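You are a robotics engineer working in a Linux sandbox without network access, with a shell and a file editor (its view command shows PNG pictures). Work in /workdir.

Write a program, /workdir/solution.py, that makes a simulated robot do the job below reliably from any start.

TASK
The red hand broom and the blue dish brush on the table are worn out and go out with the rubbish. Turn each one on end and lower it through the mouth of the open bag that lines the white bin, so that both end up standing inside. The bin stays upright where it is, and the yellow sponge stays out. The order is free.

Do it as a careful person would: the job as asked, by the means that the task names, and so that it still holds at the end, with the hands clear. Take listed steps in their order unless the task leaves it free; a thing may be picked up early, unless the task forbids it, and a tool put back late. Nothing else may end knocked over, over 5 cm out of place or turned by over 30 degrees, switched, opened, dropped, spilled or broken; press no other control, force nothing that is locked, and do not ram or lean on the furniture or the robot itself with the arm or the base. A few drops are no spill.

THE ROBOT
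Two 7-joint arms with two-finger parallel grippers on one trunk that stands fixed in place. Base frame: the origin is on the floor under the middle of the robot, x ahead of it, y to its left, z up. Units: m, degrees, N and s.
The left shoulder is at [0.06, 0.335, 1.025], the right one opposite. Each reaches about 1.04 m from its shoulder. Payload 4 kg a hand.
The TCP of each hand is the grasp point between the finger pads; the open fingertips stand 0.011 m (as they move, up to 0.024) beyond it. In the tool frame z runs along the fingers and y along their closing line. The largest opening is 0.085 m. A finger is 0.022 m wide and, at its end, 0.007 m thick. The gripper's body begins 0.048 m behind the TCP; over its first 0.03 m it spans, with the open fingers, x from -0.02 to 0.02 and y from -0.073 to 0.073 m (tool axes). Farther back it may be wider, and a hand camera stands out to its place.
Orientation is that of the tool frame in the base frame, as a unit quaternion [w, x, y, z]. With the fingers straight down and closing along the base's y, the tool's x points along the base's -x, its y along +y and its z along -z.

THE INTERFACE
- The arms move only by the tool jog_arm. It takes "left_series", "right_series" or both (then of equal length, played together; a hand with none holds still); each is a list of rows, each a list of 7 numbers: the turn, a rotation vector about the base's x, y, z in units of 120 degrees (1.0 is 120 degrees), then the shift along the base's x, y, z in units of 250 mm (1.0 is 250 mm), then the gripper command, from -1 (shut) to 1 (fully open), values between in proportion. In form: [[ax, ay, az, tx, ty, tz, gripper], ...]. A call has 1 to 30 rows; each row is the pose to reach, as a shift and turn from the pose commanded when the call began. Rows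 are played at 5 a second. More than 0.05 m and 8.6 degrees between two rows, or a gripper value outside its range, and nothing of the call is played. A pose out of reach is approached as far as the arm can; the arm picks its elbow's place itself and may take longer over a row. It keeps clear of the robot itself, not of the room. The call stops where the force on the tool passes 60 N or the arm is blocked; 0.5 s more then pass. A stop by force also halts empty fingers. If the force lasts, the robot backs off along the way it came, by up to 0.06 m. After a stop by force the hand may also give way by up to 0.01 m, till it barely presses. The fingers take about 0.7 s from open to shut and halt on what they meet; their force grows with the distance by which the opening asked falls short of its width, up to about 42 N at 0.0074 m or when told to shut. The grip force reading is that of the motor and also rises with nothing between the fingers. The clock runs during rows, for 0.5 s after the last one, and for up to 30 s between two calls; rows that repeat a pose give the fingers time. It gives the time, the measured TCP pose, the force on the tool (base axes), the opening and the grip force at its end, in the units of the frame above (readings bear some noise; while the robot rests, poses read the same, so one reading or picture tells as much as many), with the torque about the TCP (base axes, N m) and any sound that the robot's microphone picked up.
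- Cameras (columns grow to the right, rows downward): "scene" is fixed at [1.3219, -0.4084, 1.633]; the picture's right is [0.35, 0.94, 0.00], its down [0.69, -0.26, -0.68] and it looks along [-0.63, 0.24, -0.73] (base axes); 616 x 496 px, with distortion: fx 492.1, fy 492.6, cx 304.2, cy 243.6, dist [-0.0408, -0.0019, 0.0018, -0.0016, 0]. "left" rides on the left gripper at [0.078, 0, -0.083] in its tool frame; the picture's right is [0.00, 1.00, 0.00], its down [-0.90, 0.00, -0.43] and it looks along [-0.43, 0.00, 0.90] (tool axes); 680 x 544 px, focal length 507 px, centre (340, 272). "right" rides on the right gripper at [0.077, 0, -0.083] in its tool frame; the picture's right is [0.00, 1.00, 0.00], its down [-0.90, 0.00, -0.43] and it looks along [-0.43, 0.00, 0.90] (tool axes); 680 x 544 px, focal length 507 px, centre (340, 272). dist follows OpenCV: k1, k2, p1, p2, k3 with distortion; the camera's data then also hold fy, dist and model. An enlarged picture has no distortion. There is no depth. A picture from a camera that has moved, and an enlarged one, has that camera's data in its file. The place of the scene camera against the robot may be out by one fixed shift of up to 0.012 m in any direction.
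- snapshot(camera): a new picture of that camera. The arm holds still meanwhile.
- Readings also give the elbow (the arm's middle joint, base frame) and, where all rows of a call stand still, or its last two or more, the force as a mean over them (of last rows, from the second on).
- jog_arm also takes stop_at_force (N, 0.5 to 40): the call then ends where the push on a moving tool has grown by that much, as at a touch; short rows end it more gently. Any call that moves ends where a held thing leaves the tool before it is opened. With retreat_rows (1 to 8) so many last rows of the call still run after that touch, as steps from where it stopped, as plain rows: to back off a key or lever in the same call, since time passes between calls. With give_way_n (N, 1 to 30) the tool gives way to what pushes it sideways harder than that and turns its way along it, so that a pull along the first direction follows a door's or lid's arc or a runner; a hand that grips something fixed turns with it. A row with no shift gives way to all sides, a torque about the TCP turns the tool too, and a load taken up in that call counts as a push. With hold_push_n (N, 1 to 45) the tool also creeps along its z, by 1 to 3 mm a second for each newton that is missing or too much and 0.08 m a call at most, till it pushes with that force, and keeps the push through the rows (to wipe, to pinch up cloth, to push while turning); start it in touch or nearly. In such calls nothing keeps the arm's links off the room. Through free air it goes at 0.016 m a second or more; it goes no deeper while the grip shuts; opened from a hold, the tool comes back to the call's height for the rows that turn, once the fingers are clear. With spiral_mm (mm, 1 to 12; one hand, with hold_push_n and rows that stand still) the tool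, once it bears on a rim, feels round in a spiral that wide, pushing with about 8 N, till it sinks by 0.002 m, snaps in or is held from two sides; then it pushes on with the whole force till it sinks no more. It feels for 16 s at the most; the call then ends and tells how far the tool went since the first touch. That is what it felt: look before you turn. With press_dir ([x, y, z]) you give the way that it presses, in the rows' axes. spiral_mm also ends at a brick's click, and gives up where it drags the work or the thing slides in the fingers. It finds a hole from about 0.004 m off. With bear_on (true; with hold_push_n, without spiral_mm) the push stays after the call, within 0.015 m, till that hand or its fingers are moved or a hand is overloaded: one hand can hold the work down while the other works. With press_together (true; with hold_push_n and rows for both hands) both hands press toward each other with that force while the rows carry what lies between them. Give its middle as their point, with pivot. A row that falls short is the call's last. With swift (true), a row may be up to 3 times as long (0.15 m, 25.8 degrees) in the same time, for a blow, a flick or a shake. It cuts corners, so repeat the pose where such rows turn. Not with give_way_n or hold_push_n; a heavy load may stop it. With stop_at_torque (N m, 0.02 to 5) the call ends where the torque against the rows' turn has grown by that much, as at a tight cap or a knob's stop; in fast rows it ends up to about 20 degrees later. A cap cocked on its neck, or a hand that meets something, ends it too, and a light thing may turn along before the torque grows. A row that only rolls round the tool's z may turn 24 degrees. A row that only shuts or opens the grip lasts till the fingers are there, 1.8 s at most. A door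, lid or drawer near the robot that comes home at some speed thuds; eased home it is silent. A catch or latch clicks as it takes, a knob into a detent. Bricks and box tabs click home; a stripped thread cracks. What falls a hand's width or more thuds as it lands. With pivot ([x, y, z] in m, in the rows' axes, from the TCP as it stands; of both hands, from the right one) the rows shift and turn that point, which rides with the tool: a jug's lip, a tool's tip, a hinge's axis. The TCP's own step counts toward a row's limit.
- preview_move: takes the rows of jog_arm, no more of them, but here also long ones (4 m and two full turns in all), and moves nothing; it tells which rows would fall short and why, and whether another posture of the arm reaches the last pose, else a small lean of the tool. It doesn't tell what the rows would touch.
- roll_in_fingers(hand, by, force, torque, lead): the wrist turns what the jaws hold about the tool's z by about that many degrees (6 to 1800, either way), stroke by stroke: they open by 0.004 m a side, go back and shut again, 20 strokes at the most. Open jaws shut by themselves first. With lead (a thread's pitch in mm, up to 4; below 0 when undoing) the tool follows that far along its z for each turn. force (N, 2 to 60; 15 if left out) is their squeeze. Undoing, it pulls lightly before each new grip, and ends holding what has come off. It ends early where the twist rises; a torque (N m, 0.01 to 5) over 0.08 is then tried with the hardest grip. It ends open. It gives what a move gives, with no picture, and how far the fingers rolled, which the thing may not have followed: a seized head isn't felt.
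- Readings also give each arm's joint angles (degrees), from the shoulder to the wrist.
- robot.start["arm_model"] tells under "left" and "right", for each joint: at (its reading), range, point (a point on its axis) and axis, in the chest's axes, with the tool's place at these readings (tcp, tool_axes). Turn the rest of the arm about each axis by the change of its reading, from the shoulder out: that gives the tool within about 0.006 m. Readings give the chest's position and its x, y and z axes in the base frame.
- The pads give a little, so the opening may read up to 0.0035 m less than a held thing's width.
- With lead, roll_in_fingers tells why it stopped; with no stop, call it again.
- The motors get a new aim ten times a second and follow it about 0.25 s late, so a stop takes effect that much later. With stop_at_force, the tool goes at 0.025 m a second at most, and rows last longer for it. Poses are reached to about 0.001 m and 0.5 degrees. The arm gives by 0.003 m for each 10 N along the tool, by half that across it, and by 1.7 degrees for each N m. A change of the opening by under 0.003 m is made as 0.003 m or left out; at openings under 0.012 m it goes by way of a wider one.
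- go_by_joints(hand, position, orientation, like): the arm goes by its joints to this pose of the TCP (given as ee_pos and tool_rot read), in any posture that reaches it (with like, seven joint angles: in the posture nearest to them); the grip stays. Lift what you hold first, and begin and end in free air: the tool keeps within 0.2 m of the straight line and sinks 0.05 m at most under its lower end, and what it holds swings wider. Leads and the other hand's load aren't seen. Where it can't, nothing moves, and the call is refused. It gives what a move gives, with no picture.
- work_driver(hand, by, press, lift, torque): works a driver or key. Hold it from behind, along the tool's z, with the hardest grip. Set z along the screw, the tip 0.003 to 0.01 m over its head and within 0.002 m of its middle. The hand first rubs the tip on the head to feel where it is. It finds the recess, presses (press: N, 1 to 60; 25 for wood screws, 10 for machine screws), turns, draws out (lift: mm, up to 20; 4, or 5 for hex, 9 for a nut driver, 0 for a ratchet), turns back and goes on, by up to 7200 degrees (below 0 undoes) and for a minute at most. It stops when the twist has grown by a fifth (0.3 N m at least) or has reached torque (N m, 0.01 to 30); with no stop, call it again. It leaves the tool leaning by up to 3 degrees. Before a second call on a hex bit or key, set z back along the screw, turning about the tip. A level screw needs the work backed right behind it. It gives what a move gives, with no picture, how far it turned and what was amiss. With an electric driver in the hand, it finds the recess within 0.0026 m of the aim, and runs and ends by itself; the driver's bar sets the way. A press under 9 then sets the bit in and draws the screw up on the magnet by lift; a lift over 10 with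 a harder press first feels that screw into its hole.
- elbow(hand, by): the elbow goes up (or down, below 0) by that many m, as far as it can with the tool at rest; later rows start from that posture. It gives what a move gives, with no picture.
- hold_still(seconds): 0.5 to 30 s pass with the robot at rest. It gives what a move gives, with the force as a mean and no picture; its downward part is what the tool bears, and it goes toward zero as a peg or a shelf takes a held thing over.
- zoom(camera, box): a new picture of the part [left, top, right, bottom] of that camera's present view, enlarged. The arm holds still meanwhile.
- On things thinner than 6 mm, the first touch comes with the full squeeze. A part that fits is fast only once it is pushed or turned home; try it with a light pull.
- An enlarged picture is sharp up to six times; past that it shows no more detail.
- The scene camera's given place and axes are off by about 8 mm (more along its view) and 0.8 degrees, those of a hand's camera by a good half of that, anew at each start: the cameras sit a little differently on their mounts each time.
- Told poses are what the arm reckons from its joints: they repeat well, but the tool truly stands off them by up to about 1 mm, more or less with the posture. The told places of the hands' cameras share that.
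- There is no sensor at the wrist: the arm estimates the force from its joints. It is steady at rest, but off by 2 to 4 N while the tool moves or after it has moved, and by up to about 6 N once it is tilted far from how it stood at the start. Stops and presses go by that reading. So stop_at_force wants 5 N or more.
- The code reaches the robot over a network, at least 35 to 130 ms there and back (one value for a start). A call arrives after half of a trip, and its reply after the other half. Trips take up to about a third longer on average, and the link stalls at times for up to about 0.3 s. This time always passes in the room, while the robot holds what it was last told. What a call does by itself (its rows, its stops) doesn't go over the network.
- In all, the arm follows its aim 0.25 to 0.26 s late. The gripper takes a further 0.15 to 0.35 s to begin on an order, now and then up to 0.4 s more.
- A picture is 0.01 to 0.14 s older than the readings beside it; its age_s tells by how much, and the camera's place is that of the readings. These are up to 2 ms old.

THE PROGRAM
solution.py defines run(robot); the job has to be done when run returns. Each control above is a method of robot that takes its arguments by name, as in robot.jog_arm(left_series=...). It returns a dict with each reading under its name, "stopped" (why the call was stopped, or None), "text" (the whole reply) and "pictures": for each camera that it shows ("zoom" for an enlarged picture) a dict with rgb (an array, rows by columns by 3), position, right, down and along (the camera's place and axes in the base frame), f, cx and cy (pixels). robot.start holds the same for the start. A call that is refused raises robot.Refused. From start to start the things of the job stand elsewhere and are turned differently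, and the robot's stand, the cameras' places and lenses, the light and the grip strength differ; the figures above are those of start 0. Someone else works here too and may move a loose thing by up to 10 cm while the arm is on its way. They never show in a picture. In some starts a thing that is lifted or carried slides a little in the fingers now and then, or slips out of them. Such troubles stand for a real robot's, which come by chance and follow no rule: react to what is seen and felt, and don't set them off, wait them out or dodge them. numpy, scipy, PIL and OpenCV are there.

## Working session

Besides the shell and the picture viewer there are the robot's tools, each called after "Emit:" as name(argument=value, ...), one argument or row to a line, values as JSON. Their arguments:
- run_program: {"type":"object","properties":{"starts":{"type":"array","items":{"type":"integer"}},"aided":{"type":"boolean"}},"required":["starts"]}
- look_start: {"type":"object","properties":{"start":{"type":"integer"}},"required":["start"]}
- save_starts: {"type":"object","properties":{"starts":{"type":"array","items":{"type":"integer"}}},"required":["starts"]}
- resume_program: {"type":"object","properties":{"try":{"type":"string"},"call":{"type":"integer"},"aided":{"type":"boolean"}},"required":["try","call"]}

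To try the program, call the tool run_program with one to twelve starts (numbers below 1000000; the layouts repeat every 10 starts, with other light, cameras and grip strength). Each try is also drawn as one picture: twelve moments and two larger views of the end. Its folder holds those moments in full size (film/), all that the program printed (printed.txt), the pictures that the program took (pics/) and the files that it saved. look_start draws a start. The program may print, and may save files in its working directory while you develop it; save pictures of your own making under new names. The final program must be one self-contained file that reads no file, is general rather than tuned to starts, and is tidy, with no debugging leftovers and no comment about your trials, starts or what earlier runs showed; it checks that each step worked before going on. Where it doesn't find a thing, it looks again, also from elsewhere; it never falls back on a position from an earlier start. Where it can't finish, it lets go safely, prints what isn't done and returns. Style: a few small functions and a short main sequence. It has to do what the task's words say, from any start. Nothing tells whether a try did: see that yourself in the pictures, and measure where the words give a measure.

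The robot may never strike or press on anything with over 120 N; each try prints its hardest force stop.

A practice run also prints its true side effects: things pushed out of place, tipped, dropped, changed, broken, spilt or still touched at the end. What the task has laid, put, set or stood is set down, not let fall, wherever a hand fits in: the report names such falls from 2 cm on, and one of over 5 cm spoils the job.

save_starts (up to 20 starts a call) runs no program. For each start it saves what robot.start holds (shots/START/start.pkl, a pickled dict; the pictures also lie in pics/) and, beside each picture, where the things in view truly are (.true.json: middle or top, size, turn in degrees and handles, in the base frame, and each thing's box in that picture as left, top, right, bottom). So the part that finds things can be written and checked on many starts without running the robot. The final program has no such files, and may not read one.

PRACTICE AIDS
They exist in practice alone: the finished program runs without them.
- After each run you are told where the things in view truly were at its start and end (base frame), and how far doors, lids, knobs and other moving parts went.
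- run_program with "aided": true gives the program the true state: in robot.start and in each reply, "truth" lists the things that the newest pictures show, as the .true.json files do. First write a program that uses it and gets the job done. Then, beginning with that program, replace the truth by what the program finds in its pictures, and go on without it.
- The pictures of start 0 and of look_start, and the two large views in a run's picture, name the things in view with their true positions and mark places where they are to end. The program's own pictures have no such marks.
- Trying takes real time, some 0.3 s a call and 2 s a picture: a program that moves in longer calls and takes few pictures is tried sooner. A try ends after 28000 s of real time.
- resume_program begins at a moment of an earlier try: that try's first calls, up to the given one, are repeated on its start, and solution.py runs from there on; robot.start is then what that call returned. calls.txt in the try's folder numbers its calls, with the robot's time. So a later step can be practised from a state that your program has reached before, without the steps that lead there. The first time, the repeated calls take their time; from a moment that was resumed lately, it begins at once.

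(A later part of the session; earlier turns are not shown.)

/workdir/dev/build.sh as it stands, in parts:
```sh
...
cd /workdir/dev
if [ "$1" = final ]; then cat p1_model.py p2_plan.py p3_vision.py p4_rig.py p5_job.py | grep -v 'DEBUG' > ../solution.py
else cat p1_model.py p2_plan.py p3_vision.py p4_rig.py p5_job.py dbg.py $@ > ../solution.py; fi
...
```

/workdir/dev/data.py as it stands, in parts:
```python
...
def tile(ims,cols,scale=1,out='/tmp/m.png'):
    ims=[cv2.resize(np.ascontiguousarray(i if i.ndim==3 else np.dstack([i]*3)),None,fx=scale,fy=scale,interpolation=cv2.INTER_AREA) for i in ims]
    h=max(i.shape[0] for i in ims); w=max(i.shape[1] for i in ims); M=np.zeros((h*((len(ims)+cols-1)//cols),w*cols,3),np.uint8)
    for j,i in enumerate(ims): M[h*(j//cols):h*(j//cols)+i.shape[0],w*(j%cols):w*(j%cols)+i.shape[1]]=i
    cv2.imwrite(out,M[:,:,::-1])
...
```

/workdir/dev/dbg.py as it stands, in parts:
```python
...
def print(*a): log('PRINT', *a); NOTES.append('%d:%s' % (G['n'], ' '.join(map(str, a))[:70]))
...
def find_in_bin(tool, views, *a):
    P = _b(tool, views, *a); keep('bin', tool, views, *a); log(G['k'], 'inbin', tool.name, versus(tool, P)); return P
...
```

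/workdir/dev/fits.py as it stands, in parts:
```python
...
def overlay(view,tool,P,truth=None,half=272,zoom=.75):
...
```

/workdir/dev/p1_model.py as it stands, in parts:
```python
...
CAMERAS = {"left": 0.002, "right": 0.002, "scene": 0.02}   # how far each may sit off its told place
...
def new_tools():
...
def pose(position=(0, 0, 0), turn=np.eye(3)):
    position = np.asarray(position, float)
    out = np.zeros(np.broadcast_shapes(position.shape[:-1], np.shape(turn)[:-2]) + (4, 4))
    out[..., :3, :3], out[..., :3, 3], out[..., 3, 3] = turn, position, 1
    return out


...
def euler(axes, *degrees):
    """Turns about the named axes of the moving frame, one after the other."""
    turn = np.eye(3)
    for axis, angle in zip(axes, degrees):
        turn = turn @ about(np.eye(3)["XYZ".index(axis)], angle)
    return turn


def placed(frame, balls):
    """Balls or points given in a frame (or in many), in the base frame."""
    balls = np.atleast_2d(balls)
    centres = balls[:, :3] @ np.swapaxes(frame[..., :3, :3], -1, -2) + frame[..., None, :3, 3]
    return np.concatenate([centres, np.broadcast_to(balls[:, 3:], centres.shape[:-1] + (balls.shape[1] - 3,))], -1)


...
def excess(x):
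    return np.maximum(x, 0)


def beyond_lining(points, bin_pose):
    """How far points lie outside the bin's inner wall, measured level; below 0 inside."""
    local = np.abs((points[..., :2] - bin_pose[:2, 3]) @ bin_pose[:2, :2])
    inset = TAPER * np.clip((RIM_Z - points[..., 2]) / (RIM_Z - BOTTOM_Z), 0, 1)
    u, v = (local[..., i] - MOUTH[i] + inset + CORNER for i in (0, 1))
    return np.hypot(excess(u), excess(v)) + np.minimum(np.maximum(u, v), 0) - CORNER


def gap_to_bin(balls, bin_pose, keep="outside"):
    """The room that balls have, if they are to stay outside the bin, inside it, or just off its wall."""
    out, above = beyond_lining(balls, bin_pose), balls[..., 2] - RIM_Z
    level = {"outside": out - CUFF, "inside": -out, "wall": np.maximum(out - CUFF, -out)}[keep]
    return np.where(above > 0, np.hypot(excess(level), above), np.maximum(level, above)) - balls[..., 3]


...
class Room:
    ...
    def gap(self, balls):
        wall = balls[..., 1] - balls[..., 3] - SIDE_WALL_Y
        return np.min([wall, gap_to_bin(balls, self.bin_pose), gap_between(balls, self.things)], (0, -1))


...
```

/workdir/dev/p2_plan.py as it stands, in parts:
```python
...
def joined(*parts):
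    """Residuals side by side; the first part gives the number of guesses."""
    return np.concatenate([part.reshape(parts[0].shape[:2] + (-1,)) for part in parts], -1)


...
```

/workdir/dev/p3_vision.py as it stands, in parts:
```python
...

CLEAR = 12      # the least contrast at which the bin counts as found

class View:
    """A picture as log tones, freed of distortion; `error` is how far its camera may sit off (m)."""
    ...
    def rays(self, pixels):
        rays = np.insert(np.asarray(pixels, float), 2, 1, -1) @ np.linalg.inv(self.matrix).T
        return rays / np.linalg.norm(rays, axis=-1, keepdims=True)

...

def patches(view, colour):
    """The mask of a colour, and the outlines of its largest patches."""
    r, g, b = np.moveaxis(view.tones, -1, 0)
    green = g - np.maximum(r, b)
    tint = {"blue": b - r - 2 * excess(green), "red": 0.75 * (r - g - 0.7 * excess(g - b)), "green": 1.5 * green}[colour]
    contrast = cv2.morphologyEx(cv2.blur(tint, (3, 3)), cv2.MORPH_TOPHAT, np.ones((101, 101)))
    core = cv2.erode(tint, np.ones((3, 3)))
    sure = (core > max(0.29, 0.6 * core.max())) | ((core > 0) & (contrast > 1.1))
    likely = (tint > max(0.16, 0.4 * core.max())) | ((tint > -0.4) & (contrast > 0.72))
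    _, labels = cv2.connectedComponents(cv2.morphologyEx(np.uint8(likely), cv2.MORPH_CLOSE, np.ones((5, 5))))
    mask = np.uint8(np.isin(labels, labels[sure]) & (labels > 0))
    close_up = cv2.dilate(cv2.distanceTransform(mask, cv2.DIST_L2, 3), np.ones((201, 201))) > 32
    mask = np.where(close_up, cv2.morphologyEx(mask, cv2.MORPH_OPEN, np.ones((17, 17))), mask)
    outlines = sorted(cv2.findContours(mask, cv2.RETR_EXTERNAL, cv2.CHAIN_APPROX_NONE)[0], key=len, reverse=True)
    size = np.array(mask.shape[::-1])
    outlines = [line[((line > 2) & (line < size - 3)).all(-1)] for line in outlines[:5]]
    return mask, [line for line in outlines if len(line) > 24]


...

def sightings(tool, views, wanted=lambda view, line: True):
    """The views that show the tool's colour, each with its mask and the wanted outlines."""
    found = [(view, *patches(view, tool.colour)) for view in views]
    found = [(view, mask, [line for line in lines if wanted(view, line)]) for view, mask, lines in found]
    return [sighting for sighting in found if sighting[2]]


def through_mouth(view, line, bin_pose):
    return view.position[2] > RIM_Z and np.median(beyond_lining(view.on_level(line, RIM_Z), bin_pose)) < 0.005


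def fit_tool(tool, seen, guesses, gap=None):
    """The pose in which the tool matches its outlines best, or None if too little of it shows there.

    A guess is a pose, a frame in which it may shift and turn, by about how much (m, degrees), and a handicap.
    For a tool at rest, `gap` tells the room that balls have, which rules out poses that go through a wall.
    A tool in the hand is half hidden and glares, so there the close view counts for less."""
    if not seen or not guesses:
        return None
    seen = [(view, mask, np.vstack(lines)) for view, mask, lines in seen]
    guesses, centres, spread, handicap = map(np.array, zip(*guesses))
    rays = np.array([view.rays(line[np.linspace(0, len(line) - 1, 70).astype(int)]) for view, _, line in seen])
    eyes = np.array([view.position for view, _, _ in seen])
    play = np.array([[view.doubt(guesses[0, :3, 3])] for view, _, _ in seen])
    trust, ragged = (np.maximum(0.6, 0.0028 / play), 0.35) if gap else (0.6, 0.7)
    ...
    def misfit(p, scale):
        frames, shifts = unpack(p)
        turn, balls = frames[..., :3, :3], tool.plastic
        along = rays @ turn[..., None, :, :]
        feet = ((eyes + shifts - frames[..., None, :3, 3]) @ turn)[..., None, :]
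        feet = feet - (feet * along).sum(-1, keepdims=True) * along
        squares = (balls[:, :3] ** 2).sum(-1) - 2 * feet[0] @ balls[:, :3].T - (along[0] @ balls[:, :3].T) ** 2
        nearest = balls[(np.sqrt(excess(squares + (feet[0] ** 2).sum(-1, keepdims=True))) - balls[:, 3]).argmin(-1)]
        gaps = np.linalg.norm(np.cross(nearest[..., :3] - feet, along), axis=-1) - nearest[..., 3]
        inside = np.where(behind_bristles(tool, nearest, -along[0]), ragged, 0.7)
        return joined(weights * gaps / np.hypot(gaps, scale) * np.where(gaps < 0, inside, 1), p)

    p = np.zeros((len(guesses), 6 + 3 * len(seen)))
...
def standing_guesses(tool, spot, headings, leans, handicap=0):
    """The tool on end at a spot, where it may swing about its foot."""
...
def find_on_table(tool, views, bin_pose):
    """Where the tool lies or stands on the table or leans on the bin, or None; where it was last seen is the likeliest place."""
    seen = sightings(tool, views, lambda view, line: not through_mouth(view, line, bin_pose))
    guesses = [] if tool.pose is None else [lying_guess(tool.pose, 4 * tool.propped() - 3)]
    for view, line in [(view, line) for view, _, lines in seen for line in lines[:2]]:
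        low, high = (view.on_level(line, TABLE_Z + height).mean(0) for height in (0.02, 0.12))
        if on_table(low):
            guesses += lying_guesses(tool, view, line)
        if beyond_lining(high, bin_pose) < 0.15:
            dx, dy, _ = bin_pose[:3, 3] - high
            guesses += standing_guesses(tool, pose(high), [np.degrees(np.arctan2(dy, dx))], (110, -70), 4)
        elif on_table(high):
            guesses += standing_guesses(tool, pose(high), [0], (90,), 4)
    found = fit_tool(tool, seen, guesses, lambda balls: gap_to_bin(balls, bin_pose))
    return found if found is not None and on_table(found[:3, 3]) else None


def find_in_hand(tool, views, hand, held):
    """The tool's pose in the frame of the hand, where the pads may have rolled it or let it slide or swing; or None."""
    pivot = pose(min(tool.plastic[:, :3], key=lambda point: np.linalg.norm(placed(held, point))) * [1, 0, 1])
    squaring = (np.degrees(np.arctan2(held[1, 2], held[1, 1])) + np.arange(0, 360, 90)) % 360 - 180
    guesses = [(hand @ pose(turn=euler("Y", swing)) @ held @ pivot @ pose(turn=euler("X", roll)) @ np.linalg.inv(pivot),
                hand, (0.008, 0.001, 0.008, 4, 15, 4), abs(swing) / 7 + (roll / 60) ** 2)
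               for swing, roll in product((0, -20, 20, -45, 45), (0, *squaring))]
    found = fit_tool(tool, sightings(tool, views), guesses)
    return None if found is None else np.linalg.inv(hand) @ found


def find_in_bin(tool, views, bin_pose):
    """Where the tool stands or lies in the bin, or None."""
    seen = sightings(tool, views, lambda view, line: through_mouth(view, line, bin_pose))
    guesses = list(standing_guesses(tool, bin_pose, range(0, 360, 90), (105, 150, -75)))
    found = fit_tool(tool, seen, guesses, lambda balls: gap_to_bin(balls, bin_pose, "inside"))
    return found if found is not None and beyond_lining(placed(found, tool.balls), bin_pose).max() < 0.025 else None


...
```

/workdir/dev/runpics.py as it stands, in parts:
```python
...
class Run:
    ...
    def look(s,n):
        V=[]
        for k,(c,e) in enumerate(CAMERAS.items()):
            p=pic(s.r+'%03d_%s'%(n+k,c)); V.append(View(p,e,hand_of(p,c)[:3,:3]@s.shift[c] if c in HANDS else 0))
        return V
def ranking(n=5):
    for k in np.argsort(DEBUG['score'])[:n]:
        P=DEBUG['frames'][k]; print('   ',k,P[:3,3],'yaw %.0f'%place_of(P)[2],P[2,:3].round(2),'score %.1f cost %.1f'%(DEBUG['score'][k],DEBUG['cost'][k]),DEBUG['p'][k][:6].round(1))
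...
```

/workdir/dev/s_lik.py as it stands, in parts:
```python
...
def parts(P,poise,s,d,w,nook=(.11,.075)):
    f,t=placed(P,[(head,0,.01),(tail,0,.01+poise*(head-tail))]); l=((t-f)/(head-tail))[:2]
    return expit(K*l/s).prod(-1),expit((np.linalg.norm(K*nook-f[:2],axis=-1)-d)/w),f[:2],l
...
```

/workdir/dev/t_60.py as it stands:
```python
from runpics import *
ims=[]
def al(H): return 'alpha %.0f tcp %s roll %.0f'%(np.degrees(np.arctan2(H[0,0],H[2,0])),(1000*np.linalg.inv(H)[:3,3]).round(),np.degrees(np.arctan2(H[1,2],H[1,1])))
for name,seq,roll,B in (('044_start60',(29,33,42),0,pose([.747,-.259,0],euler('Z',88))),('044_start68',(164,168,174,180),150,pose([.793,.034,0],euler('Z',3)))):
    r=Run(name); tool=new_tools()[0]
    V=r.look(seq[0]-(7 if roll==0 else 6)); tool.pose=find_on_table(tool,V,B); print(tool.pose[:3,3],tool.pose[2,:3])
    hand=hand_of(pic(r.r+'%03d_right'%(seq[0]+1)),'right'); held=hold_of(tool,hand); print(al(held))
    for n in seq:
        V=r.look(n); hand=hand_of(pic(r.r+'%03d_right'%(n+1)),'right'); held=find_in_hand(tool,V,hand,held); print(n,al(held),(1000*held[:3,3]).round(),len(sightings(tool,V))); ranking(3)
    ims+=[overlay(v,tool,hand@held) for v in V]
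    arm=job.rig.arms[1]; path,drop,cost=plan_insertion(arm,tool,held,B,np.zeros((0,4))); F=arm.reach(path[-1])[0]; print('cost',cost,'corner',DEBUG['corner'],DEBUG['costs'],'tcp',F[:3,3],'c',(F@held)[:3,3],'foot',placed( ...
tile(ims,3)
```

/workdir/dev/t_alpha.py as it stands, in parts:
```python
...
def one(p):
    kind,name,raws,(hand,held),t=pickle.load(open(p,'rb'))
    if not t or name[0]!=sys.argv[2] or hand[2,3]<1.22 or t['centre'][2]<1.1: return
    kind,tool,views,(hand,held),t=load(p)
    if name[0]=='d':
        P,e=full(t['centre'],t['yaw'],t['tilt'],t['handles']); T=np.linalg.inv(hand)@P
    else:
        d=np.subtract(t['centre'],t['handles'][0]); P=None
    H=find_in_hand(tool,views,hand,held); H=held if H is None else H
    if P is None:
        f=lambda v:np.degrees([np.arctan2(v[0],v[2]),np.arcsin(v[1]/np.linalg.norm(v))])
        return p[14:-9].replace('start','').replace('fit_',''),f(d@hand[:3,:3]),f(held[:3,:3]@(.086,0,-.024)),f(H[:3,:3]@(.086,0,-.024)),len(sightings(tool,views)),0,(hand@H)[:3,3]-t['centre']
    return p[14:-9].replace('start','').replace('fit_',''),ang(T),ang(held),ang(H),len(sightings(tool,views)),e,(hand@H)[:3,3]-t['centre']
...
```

```bash
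cd /workdir/dev; export OMP_NUM_THREADS=1 OPENBLAS_NUM_THREADS=1; cat > t_inbin.py <<'E'
from runpics import *
def load(path):
    kind,name,raws,args,truth=pickle.load(open(path,'rb')); tool=[t for t in new_tools() if t.name==name][0]
    return tool,[View(r[0],CAMERAS['scene'] if r[1]>.005 else r[1],*r[2:]) for r in raws],args[0],truth
def one(p):
    if isinstance(p,tuple):
        tool=new_tools()[0]; V=Run(p[0]).look(p[1]); B=p[2]; t={'centre':p[3]}; p=p[0]+'/%d'%p[1]
    else:
        tool,V,B,t=load(p); p=p[14:-8]
        if not t or t['centre'][2]<.75 or beyond_lining(np.array(t['centre']),B)>0: return
    P=find_in_bin(tool,V,B)
    return p,tool.name[0],t['centre'][2],None if P is None else (P[2,3],np.degrees(np.arccos(abs(P[2,0]))),1000*np.linalg.norm(P[:3,3]-t['centre']))
if __name__=='__main__':
    B0,B8=pose([.747,-.259,0],euler('Z',88)),pose([.793,.034,0],euler('Z',3))
    X=[('044_start60',n,B0,(.74,-.26,.793)) for n in (61,110)]+[('044_start68',n,B8,(.795,.023,.797)) for n in (196,238)]
    R=[r for r in Pool(2).map(one,X+sorted(glob.glob('/workdir/runs/0[234]*/fit_*_bin.pkl'))) if r]
    for k in 'dh':
        E=[r[3][2] for r in R if r[1]==k and r[3]]; print(k,len(E),'err',np.percentile(E,[50,90,100]).round(),'none',[r[0] for r in R if r[1]==k and not r[3]])
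    for r in R:
        if r[3] and (r[2]<.845 or r[3][1]>42): print(r[0],r[1],'true z %.3f fit z %.3f lean %.0f err %.0f'%(r[2],*r[3]),'WRONG' if (r[2]<.845)!=(r[3][1]>50) else '')
E
python3 t_inbin.py 2>&1 | tail -40
```

```text
d 95 err [15. 42. 84.] none ['029_start8/fit_34', '029_start8/fit_40']
h 43 err [17. 35. 54.] none []
044_start60/61 d true z 0.793 fit z 0.858 lean 31 err 67 WRONG
044_start60/110 d true z 0.793 fit z 0.871 lean 21 err 84 WRONG
044_start68/196 d true z 0.797 fit z 0.825 lean 63 err 29 
044_start68/238 d true z 0.797 fit z 0.871 lean 16 err 75 WRONG
023_start2/fit_14 d true z 0.810 fit z 0.844 lean 45 err 34 WRONG
023_start2/fit_24 d true z 0.810 fit z 0.821 lean 61 err 15 
028_start1/fit_40 d true z 0.797 fit z 0.822 lean 61 err 26 
028_start1/fit_46 d true z 0.796 fit z 0.866 lean 21 err 84 WRONG
028_start1/fit_47 h true z 0.848 fit z 0.862 lean 49 err 25 
028_start2/fit_22 d true z 0.802 fit z 0.838 lean 47 err 36 WRONG
028_start2/fit_33 d true z 0.802 fit z 0.863 lean 33 err 64 WRONG
028_start2/fit_36 d true z 0.802 fit z 0.851 lean 38 err 50 WRONG
028_start2/fit_39 d true z 0.802 fit z 0.849 lean 40 err 47 WRONG
028_start2/fit_42 d true z 0.802 fit z 0.847 lean 41 err 45 WRONG
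028_start2/fit_45 d true z 0.802 fit z 0.845 lean 42 err 44 WRONG
028_start2/fit_48 d true z 0.802 fit z 0.847 lean 41 err 46 WRONG
028_start6/fit_11 d true z 0.817 fit z 0.855 lean 40 err 41 WRONG
028_start6/fit_14 d true z 0.817 fit z 0.809 lean 69 err 17 
029_start0/fit_07 d true z 0.820 fit z 0.851 lean 42 err 32 WRONG
029_start0/fit_13 d true z 0.820 fit z 0.852 lean 40 err 33 WRONG
029_start0/fit_25 d true z 0.820 fit z 0.850 lean 43 err 30 WRONG
029_start0/fit_39 d true z 0.820 fit z 0.849 lean 44 err 29 WRONG
029_start0/fit_57 d true z 0.820 fit z 0.848 lean 45 err 28 WRONG
029_start0/fit_60 d true z 0.820 fit z 0.815 lean 65 err 12 
037_start1/fit_07 d true z 0.824 fit z 0.811 lean 68 err 13 
037_start1/fit_13 d true z 0.824 fit z 0.813 lean 66 err 12 
037_start17/fit_15 d true z 0.801 fit z 0.817 lean 64 err 21 
037_start17/fit_26 d true z 0.801 fit z 0.810 lean 68 err 14 
037_start7/fit_12 d true z 0.827 fit z 0.820 lean 62 err 8 
037_start7/fit_23 d true z 0.827 fit z 0.835 lean 57 err 11 
039_start27/fit_30 h true z 0.873 fit z 0.859 lean 50 err 17 WRONG
```

```bash
cd /workdir/dev; export OMP_NUM_THREADS=1 OPENBLAS_NUM_THREADS=1; cat > t_inb2.py <<'E'
from t_inbin import *
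B0,B8=pose([.747,-.259,0],euler('Z',88)),pose([.793,.034,0],euler('Z',3)); ims=[]
for name,n,B in (('044_start60',61,B0),('044_start60',110,B0),('044_start68',238,B8)):
    tool=new_tools()[0]; V=Run(name).look(n); P=find_in_bin(tool,V,B); ranking(4); v=min(V,key=lambda v:np.linalg.norm(v.position[:2]-B[:2,3])); ims.append(overlay(v,tool,P,half=200,zoom=1))
for p in ('029_start0/fit_07','028_start2/fit_22','028_start6/fit_11'):
    tool,V,B,t=load('/workdir/runs/'+p+'_bin.pkl'); P=find_in_bin(tool,V,B); v=min(V,key=lambda v:np.linalg.norm(v.position[:2]-B[:2,3])); ims.append(overlay(v,tool,P,t,half=200,zoom=1))
tile(ims,3)
E
python3 t_inb2.py
```

```text
    19 [ 0.729 -0.257  0.858] yaw 47 [-0.85 -0.51 -0.11] score -2.9 cost 8.5 [ 0.3  0.2 -0.   0.3 -0.8 -0. ]
    20 [ 0.731 -0.246  0.86 ] yaw 69 [-0.84  0.46  0.31] score -2.4 cost 9.4 [ 0.1  0.6 -0.1  0.7 -0.1 -0.2]
    1 [ 0.719 -0.276  0.868] yaw -115 [-0.93 -0.37  0.01] score -2.1 cost 12.1 [-0.6 -0.4  0.1 -0.2  0.4  0. ]
    25 [ 0.731 -0.264  0.862] yaw -114 [ 0.87  0.26 -0.42] score -1.5 cost 8.3 [ 0.1  0.3 -0.1  0.5 -0.6  0. ]
    20 [ 0.733 -0.229  0.871] yaw 55 [-0.93  0.28  0.24] score -4.6 cost 4.3 [ 0.1  0.5 -0.   0.2 -0.2 -0.3]
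    25 [ 0.74  -0.241  0.868] yaw -112 [ 0.91  0.26 -0.32] score -4.3 cost 4.1 [ 0.1  0.5 -0.1  0.3 -0.4 -0. ]
    26 [ 0.732 -0.231  0.869] yaw -139 [ 0.89 -0.45  0.02] score -2.6 cost 5.7 [ 0.4  0.5 -0.   0.3 -0.6 -0.2]
    28 [ 0.727 -0.236  0.874] yaw -114 [-0.96 -0.19  0.19] score -2.3 cost 4.1 [-0.2 -0.1 -0.  -0.2  0.   0.6]
    28 [0.797 0.006 0.871] yaw 44 [-0.96 -0.26 -0.1 ] score -1.3 cost 10.7 [ 0.4 -0.5  0.  -0.2 -0.5  0. ]
    18 [0.8   0.011 0.867] yaw 39 [-0.95 -0.25 -0.19] score -0.3 cost 10.7 [ 0.1 -0.   0.   0.6  0.2 -0.2]
    33 [0.798 0.002 0.876] yaw -113 [0.91 0.07 0.41] score -0.1 cost 11.2 [ 0.3 -0.2  0.   0.4 -0.2 -0.2]
    34 [0.804 0.016 0.868] yaw -125 [ 0.91  0.24 -0.34] score 0.5 cost 10.8 [ 0.6 -0.1  0.   0.3 -0.4 -0.2]
```

View /tmp/m.png

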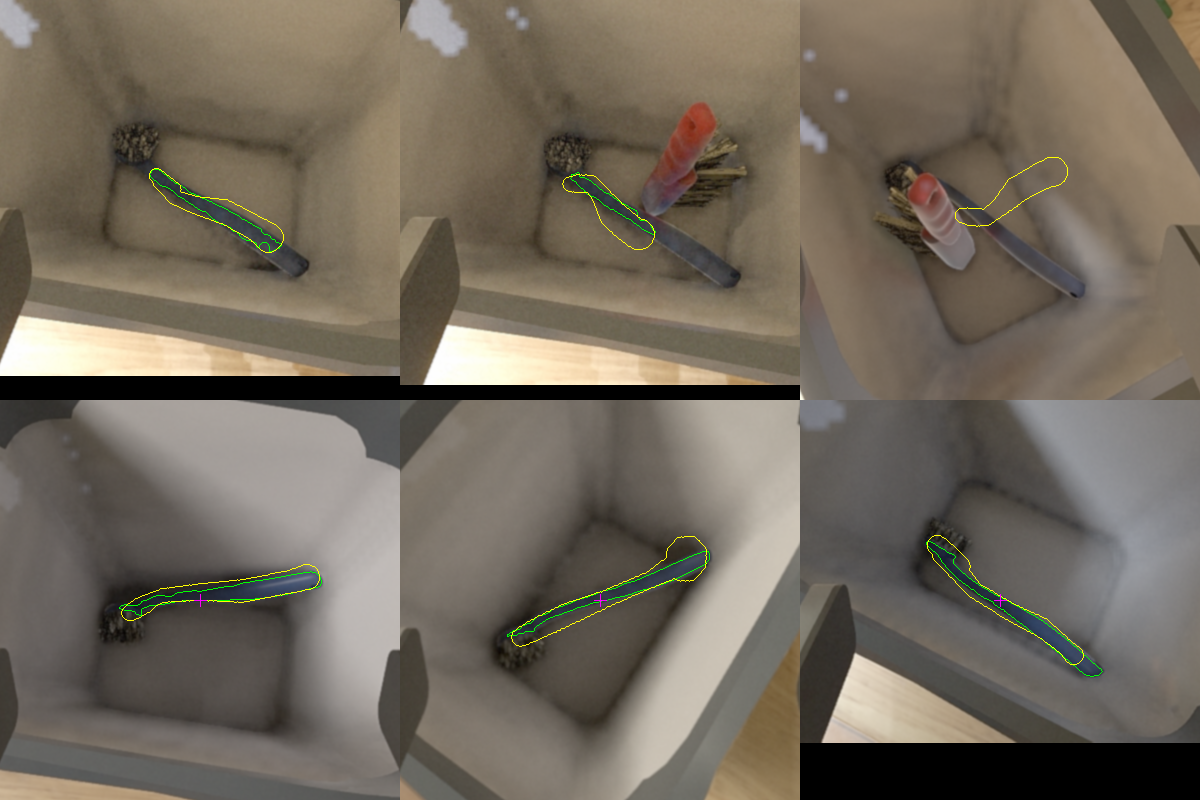

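```bash
cd /workdir/dev; export OMP_NUM_THREADS=1 OPENBLAS_NUM_THREADS=1; python3 - <<'E'
p='p3_vision.py'; s=open(p).read()
s=s.replace("def fit_tool(tool, seen, guesses, gap=None):","def fit_tool(tool, seen, guesses, gap=None, propped=False):")
s=s.replace("""    For a tool at rest, `gap` tells the room that balls have, which rules out poses that go through a wall.
""","""    For a tool at rest, `gap` tells the room that balls have: it cannot go through a wall and, if propped, its top is at one.
""")
s=s.replace("""        return joined(weights * gaps / np.hypot(gaps, scale) * np.where(gaps < 0, inside, 1), p)
""","""        parts = [weights * gaps / np.hypot(gaps, scale) * np.where(gaps < 0, inside, 1), p]
        if propped:
            balls = placed(frames, tool.balls)
            parts.append(SUP * (gap(balls) + np.max(balls[..., 2], -1, keepdims=True) - balls[..., 2]).min(-1))
        return joined(*parts)
""")
s=s.replace("""    guesses = list(standing_guesses(tool, bin_pose, range(0, 360, 90), (105, 150, -75)))
    found = fit_tool(tool, seen, guesses, lambda balls: gap_to_bin(balls, bin_pose, "inside"))
""","""    guesses = list(standing_guesses(tool, bin_pose, (35, 145, 215, 325), LEANS))
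    found = fit_tool(tool, seen, guesses, lambda balls: gap_to_bin(balls, bin_pose, "inside"), tool.leans)
""")
s=s.replace("CLEAR = 12 ","SUP, LEANS = eval(__import__('os').environ.get('S', '150, (110, 165, -70)'))\nCLEAR = 12 ")
open(p,'w').write(s)
E
for S in '0,(110,165,-70)' '150,(110,165,-70)' '300,(110,140,168,-70)'; do echo $S; S=$S python3 t_inbin.py 2>&1 | grep -E "^[dh] |WRONG"; done
```

```text
0,(110,165,-70)
d 96 err [16. 26. 82.] none ['029_start8/fit_31']
h 43 err [11. 32. 36.] none []
044_start60/110 d true z 0.793 fit z 0.868 lean 28 err 79 WRONG
044_start68/238 d true z 0.797 fit z 0.877 lean 22 err 82 WRONG
028_start1/fit_46 d true z 0.796 fit z 0.863 lean 30 err 80 WRONG
028_start1/fit_47 h true z 0.848 fit z 0.858 lean 51 err 21 WRONG
029_start0/fit_07 d true z 0.820 fit z 0.849 lean 44 err 30 WRONG
029_start0/fit_25 d true z 0.820 fit z 0.848 lean 45 err 28 WRONG
029_start0/fit_39 d true z 0.820 fit z 0.850 lean 44 err 30 WRONG
029_start0/fit_57 d true z 0.820 fit z 0.846 lean 47 err 27 WRONG
029_start0/fit_60 d true z 0.820 fit z 0.848 lean 45 err 29 WRONG
150,(110,165,-70)
d 95 err [ 7. 24. 93.] none ['029_start8/fit_31', '039_start27/fit_29']
h 43 err [11. 32. 36.] none []
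044_start60/61 d true z 0.793 fit z 0.859 lean 36 err 68 WRONG
044_start60/110 d true z 0.793 fit z 0.862 lean 30 err 86 WRONG
044_start68/238 d true z 0.797 fit z 0.876 lean 23 err 81 WRONG
023_start2/fit_14 d true z 0.810 fit z 0.842 lean 48 err 32 WRONG
028_start1/fit_46 d true z 0.796 fit z 0.876 lean 24 err 93 WRONG
028_start1/fit_47 h true z 0.848 fit z 0.858 lean 51 err 21 WRONG
029_start0/fit_07 d true z 0.820 fit z 0.845 lean 46 err 28 WRONG
029_start0/fit_25 d true z 0.820 fit z 0.845 lean 47 err 28 WRONG
029_start0/fit_39 d true z 0.820 fit z 0.844 lean 47 err 26 WRONG
029_start0/fit_57 d true z 0.820 fit z 0.843 lean 48 err 24 WRONG
029_start0/fit_60 d true z 0.820 fit z 0.846 lean 46 err 30 WRONG
300,(110,140,168,-70)
d 95 err [ 8. 23. 92.] none ['029_start8/fit_31', '039_start27/fit_29']
h 43 err [11. 32. 36.] none []
044_start60/110 d true z 0.793 fit z 0.864 lean 32 err 75 WRONG
044_start68/238 d true z 0.797 fit z 0.876 lean 23 err 81 WRONG
028_start1/fit_46 d true z 0.796 fit z 0.876 lean 24 err 92 WRONG
028_start6/fit_14 d true z 0.817 fit z 0.844 lean 49 err 33 WRONG
029_start0/fit_07 d true z 0.820 fit z 0.845 lean 47 err 28 WRONG
029_start0/fit_39 d true z 0.820 fit z 0.840 lean 46 err 21 WRONG
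```

```bash
cd /workdir/dev; export OMP_NUM_THREADS=1 OPENBLAS_NUM_THREADS=1; cat > t_inb3.py <<'E'
from t_inbin import *
B0,B8=pose([.747,-.259,0],euler('Z',88)),pose([.793,.034,0],euler('Z',3)); ims=[]; VV=[]
for name,n,B in (('044_start60',110,B0),('044_start68',238,B8)): VV.append((Run(name).look(n),B))
for p in ('029_start0/fit_07','028_start1/fit_46','029_start8/fit_31','039_start27/fit_29'):
    tool,V,B,t=load('/workdir/runs/'+p+'_bin.pkl'); VV.append((V,B))
for V,B in VV:
    v=min(V,key=lambda v:np.linalg.norm(v.position[:2]-B[:2,3])); r,g,b=np.moveaxis(v.tones,-1,0); tint=b-r-2*excess(g-np.maximum(r,b)); con=cv2.morphologyEx(cv2.blur(tint,(3,3)),cv2.MORPH_TOPHAT,np.ones((101,101)))
    im=np.uint8(255*(np.clip(np.exp(v.tones)-3,0,255)/255)**.6)
    for th,c in ((.3,(255,255,0)),(.45,(0,255,0)),(.72,(255,0,0))):
        for l in cv2.findContours(np.uint8(con>th),cv2.RETR_LIST,cv2.CHAIN_APPROX_NONE)[0]: im[l[:,0,1],l[:,0,0]]=c
    ims.append(cv2.resize(im,None,fx=.75,fy=.75,interpolation=cv2.INTER_AREA)); print(cv2.erode(tint,np.ones((3,3))).max())
tile(ims,3)
E
python3 t_inb3.py
```

```text
0.44383097
0.2761798
0.81362486
0.7164786
0.3650384
0.6882458
```

View /tmp/m.png

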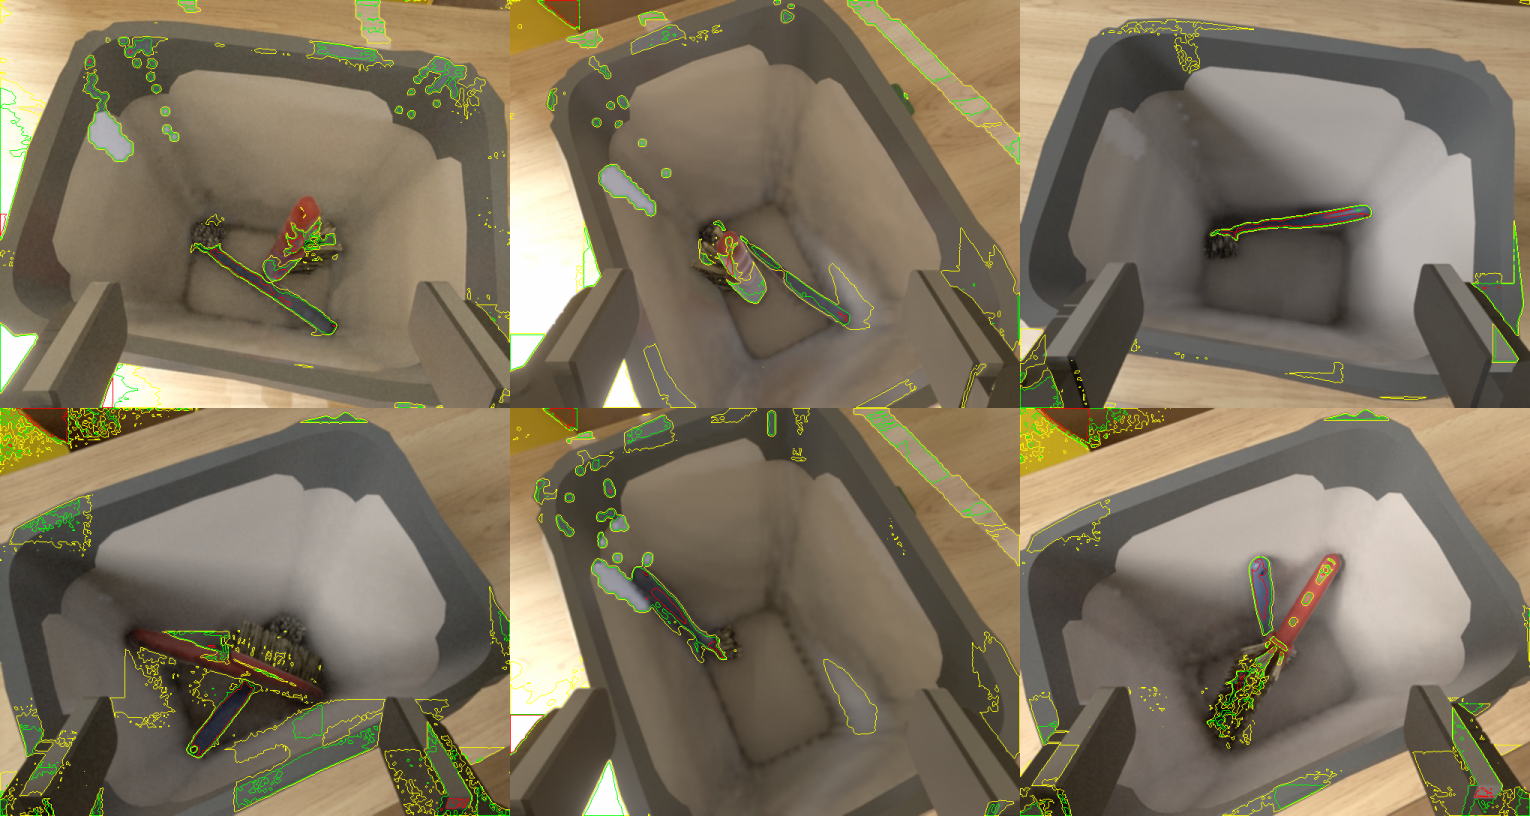

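```bash
cd /workdir/dev; export OMP_NUM_THREADS=1 OPENBLAS_NUM_THREADS=1; python3 - <<'E'
p='p3_vision.py'; s=open(p).read()
s=s.replace('''def patches(view, colour):
    """The mask of a colour, and the outlines of its largest patches."""''','''def patches(view, colour, dim=False):
    """The mask of a colour, and the outlines of its largest patches. In a dim place, dark parts need less of the colour."""''')
s=s.replace("""    core = cv2.erode(tint""","""    contrast[dim & (g < cv2.blur(g, (41, 41)))] *= GAIN
    core = cv2.erode(tint""")
s=s.replace("def sightings(tool, views, wanted=lambda view, line: True):","def sightings(tool, views, wanted, dim=False):")
s=s.replace("*patches(view, tool.colour))","*patches(view, tool.colour, dim))")
s=s.replace("through_mouth(view, line, bin_pose))\n    guesses = list(","through_mouth(view, line, bin_pose), dim=True)\n    guesses = list(")
s=s.replace("SUP, LEANS = eval(__import__('os').environ.get('S', '150, (110, 165, -70)'))","SUP, LEANS, GAIN = eval(__import__('os').environ.get('S', '150, (110, 165, -70), 1.6'))")
s=s.replace("""    found = fit_tool(tool, sightings(tool, views), guesses)
""","""    found = fit_tool(tool, sightings(tool, views, partial(passes_by, (hand @ held)[:3, 3])), guesses)
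""")
s=s.replace("""def fit_tool(""",'''def passes_by(point, view, line):
    return np.linalg.norm(np.cross(point - view.position, view.rays(line)), axis=-1).min() < 0.15


def fit_tool(''')
open(p,'w').write(s)
E
sed -i 's/len(sightings(tool,views))/0/g' t_alpha.py; sed -i 's/,len(sightings(tool,V))//' t_60.py
for S in '150,(110,165,-70),1.6' '300,(110,140,168,-70),1.6' '300,(110,165,-70),1.8'; do echo $S; S=$S python3 t_inbin.py 2>&1 | grep -E "^[dh] |WRONG|Error"; done
```

```text
150,(110,165,-70),1.6
d 97 err [ 7. 18. 91.] none []
h 43 err [11. 32. 37.] none []
044_start68/238 d true z 0.797 fit z 0.849 lean 43 err 64 WRONG
028_start1/fit_46 d true z 0.796 fit z 0.874 lean 26 err 91 WRONG
028_start1/fit_47 h true z 0.848 fit z 0.856 lean 52 err 21 WRONG
029_start0/fit_25 d true z 0.820 fit z 0.840 lean 50 err 21 WRONG
029_start0/fit_39 d true z 0.820 fit z 0.844 lean 43 err 24 WRONG
029_start0/fit_57 d true z 0.820 fit z 0.842 lean 49 err 23 WRONG
300,(110,140,168,-70),1.6
d 97 err [ 7. 18. 92.] none []
h 43 err [11. 32. 37.] none []
044_start68/238 d true z 0.797 fit z 0.849 lean 44 err 64 WRONG
028_start1/fit_46 d true z 0.796 fit z 0.875 lean 25 err 92 WRONG
029_start0/fit_57 d true z 0.820 fit z 0.841 lean 49 err 22 WRONG
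300,(110,165,-70),1.8
d 97 err [ 8. 18. 90.] none []
h 43 err [11. 32. 37.] none []
028_start1/fit_46 d true z 0.796 fit z 0.874 lean 26 err 90 WRONG
028_start1/fit_47 h true z 0.848 fit z 0.856 lean 52 err 21 WRONG
029_start0/fit_25 d true z 0.820 fit z 0.843 lean 48 err 25 WRONG
029_start0/fit_57 d true z 0.820 fit z 0.841 lean 50 err 22 WRONG
```

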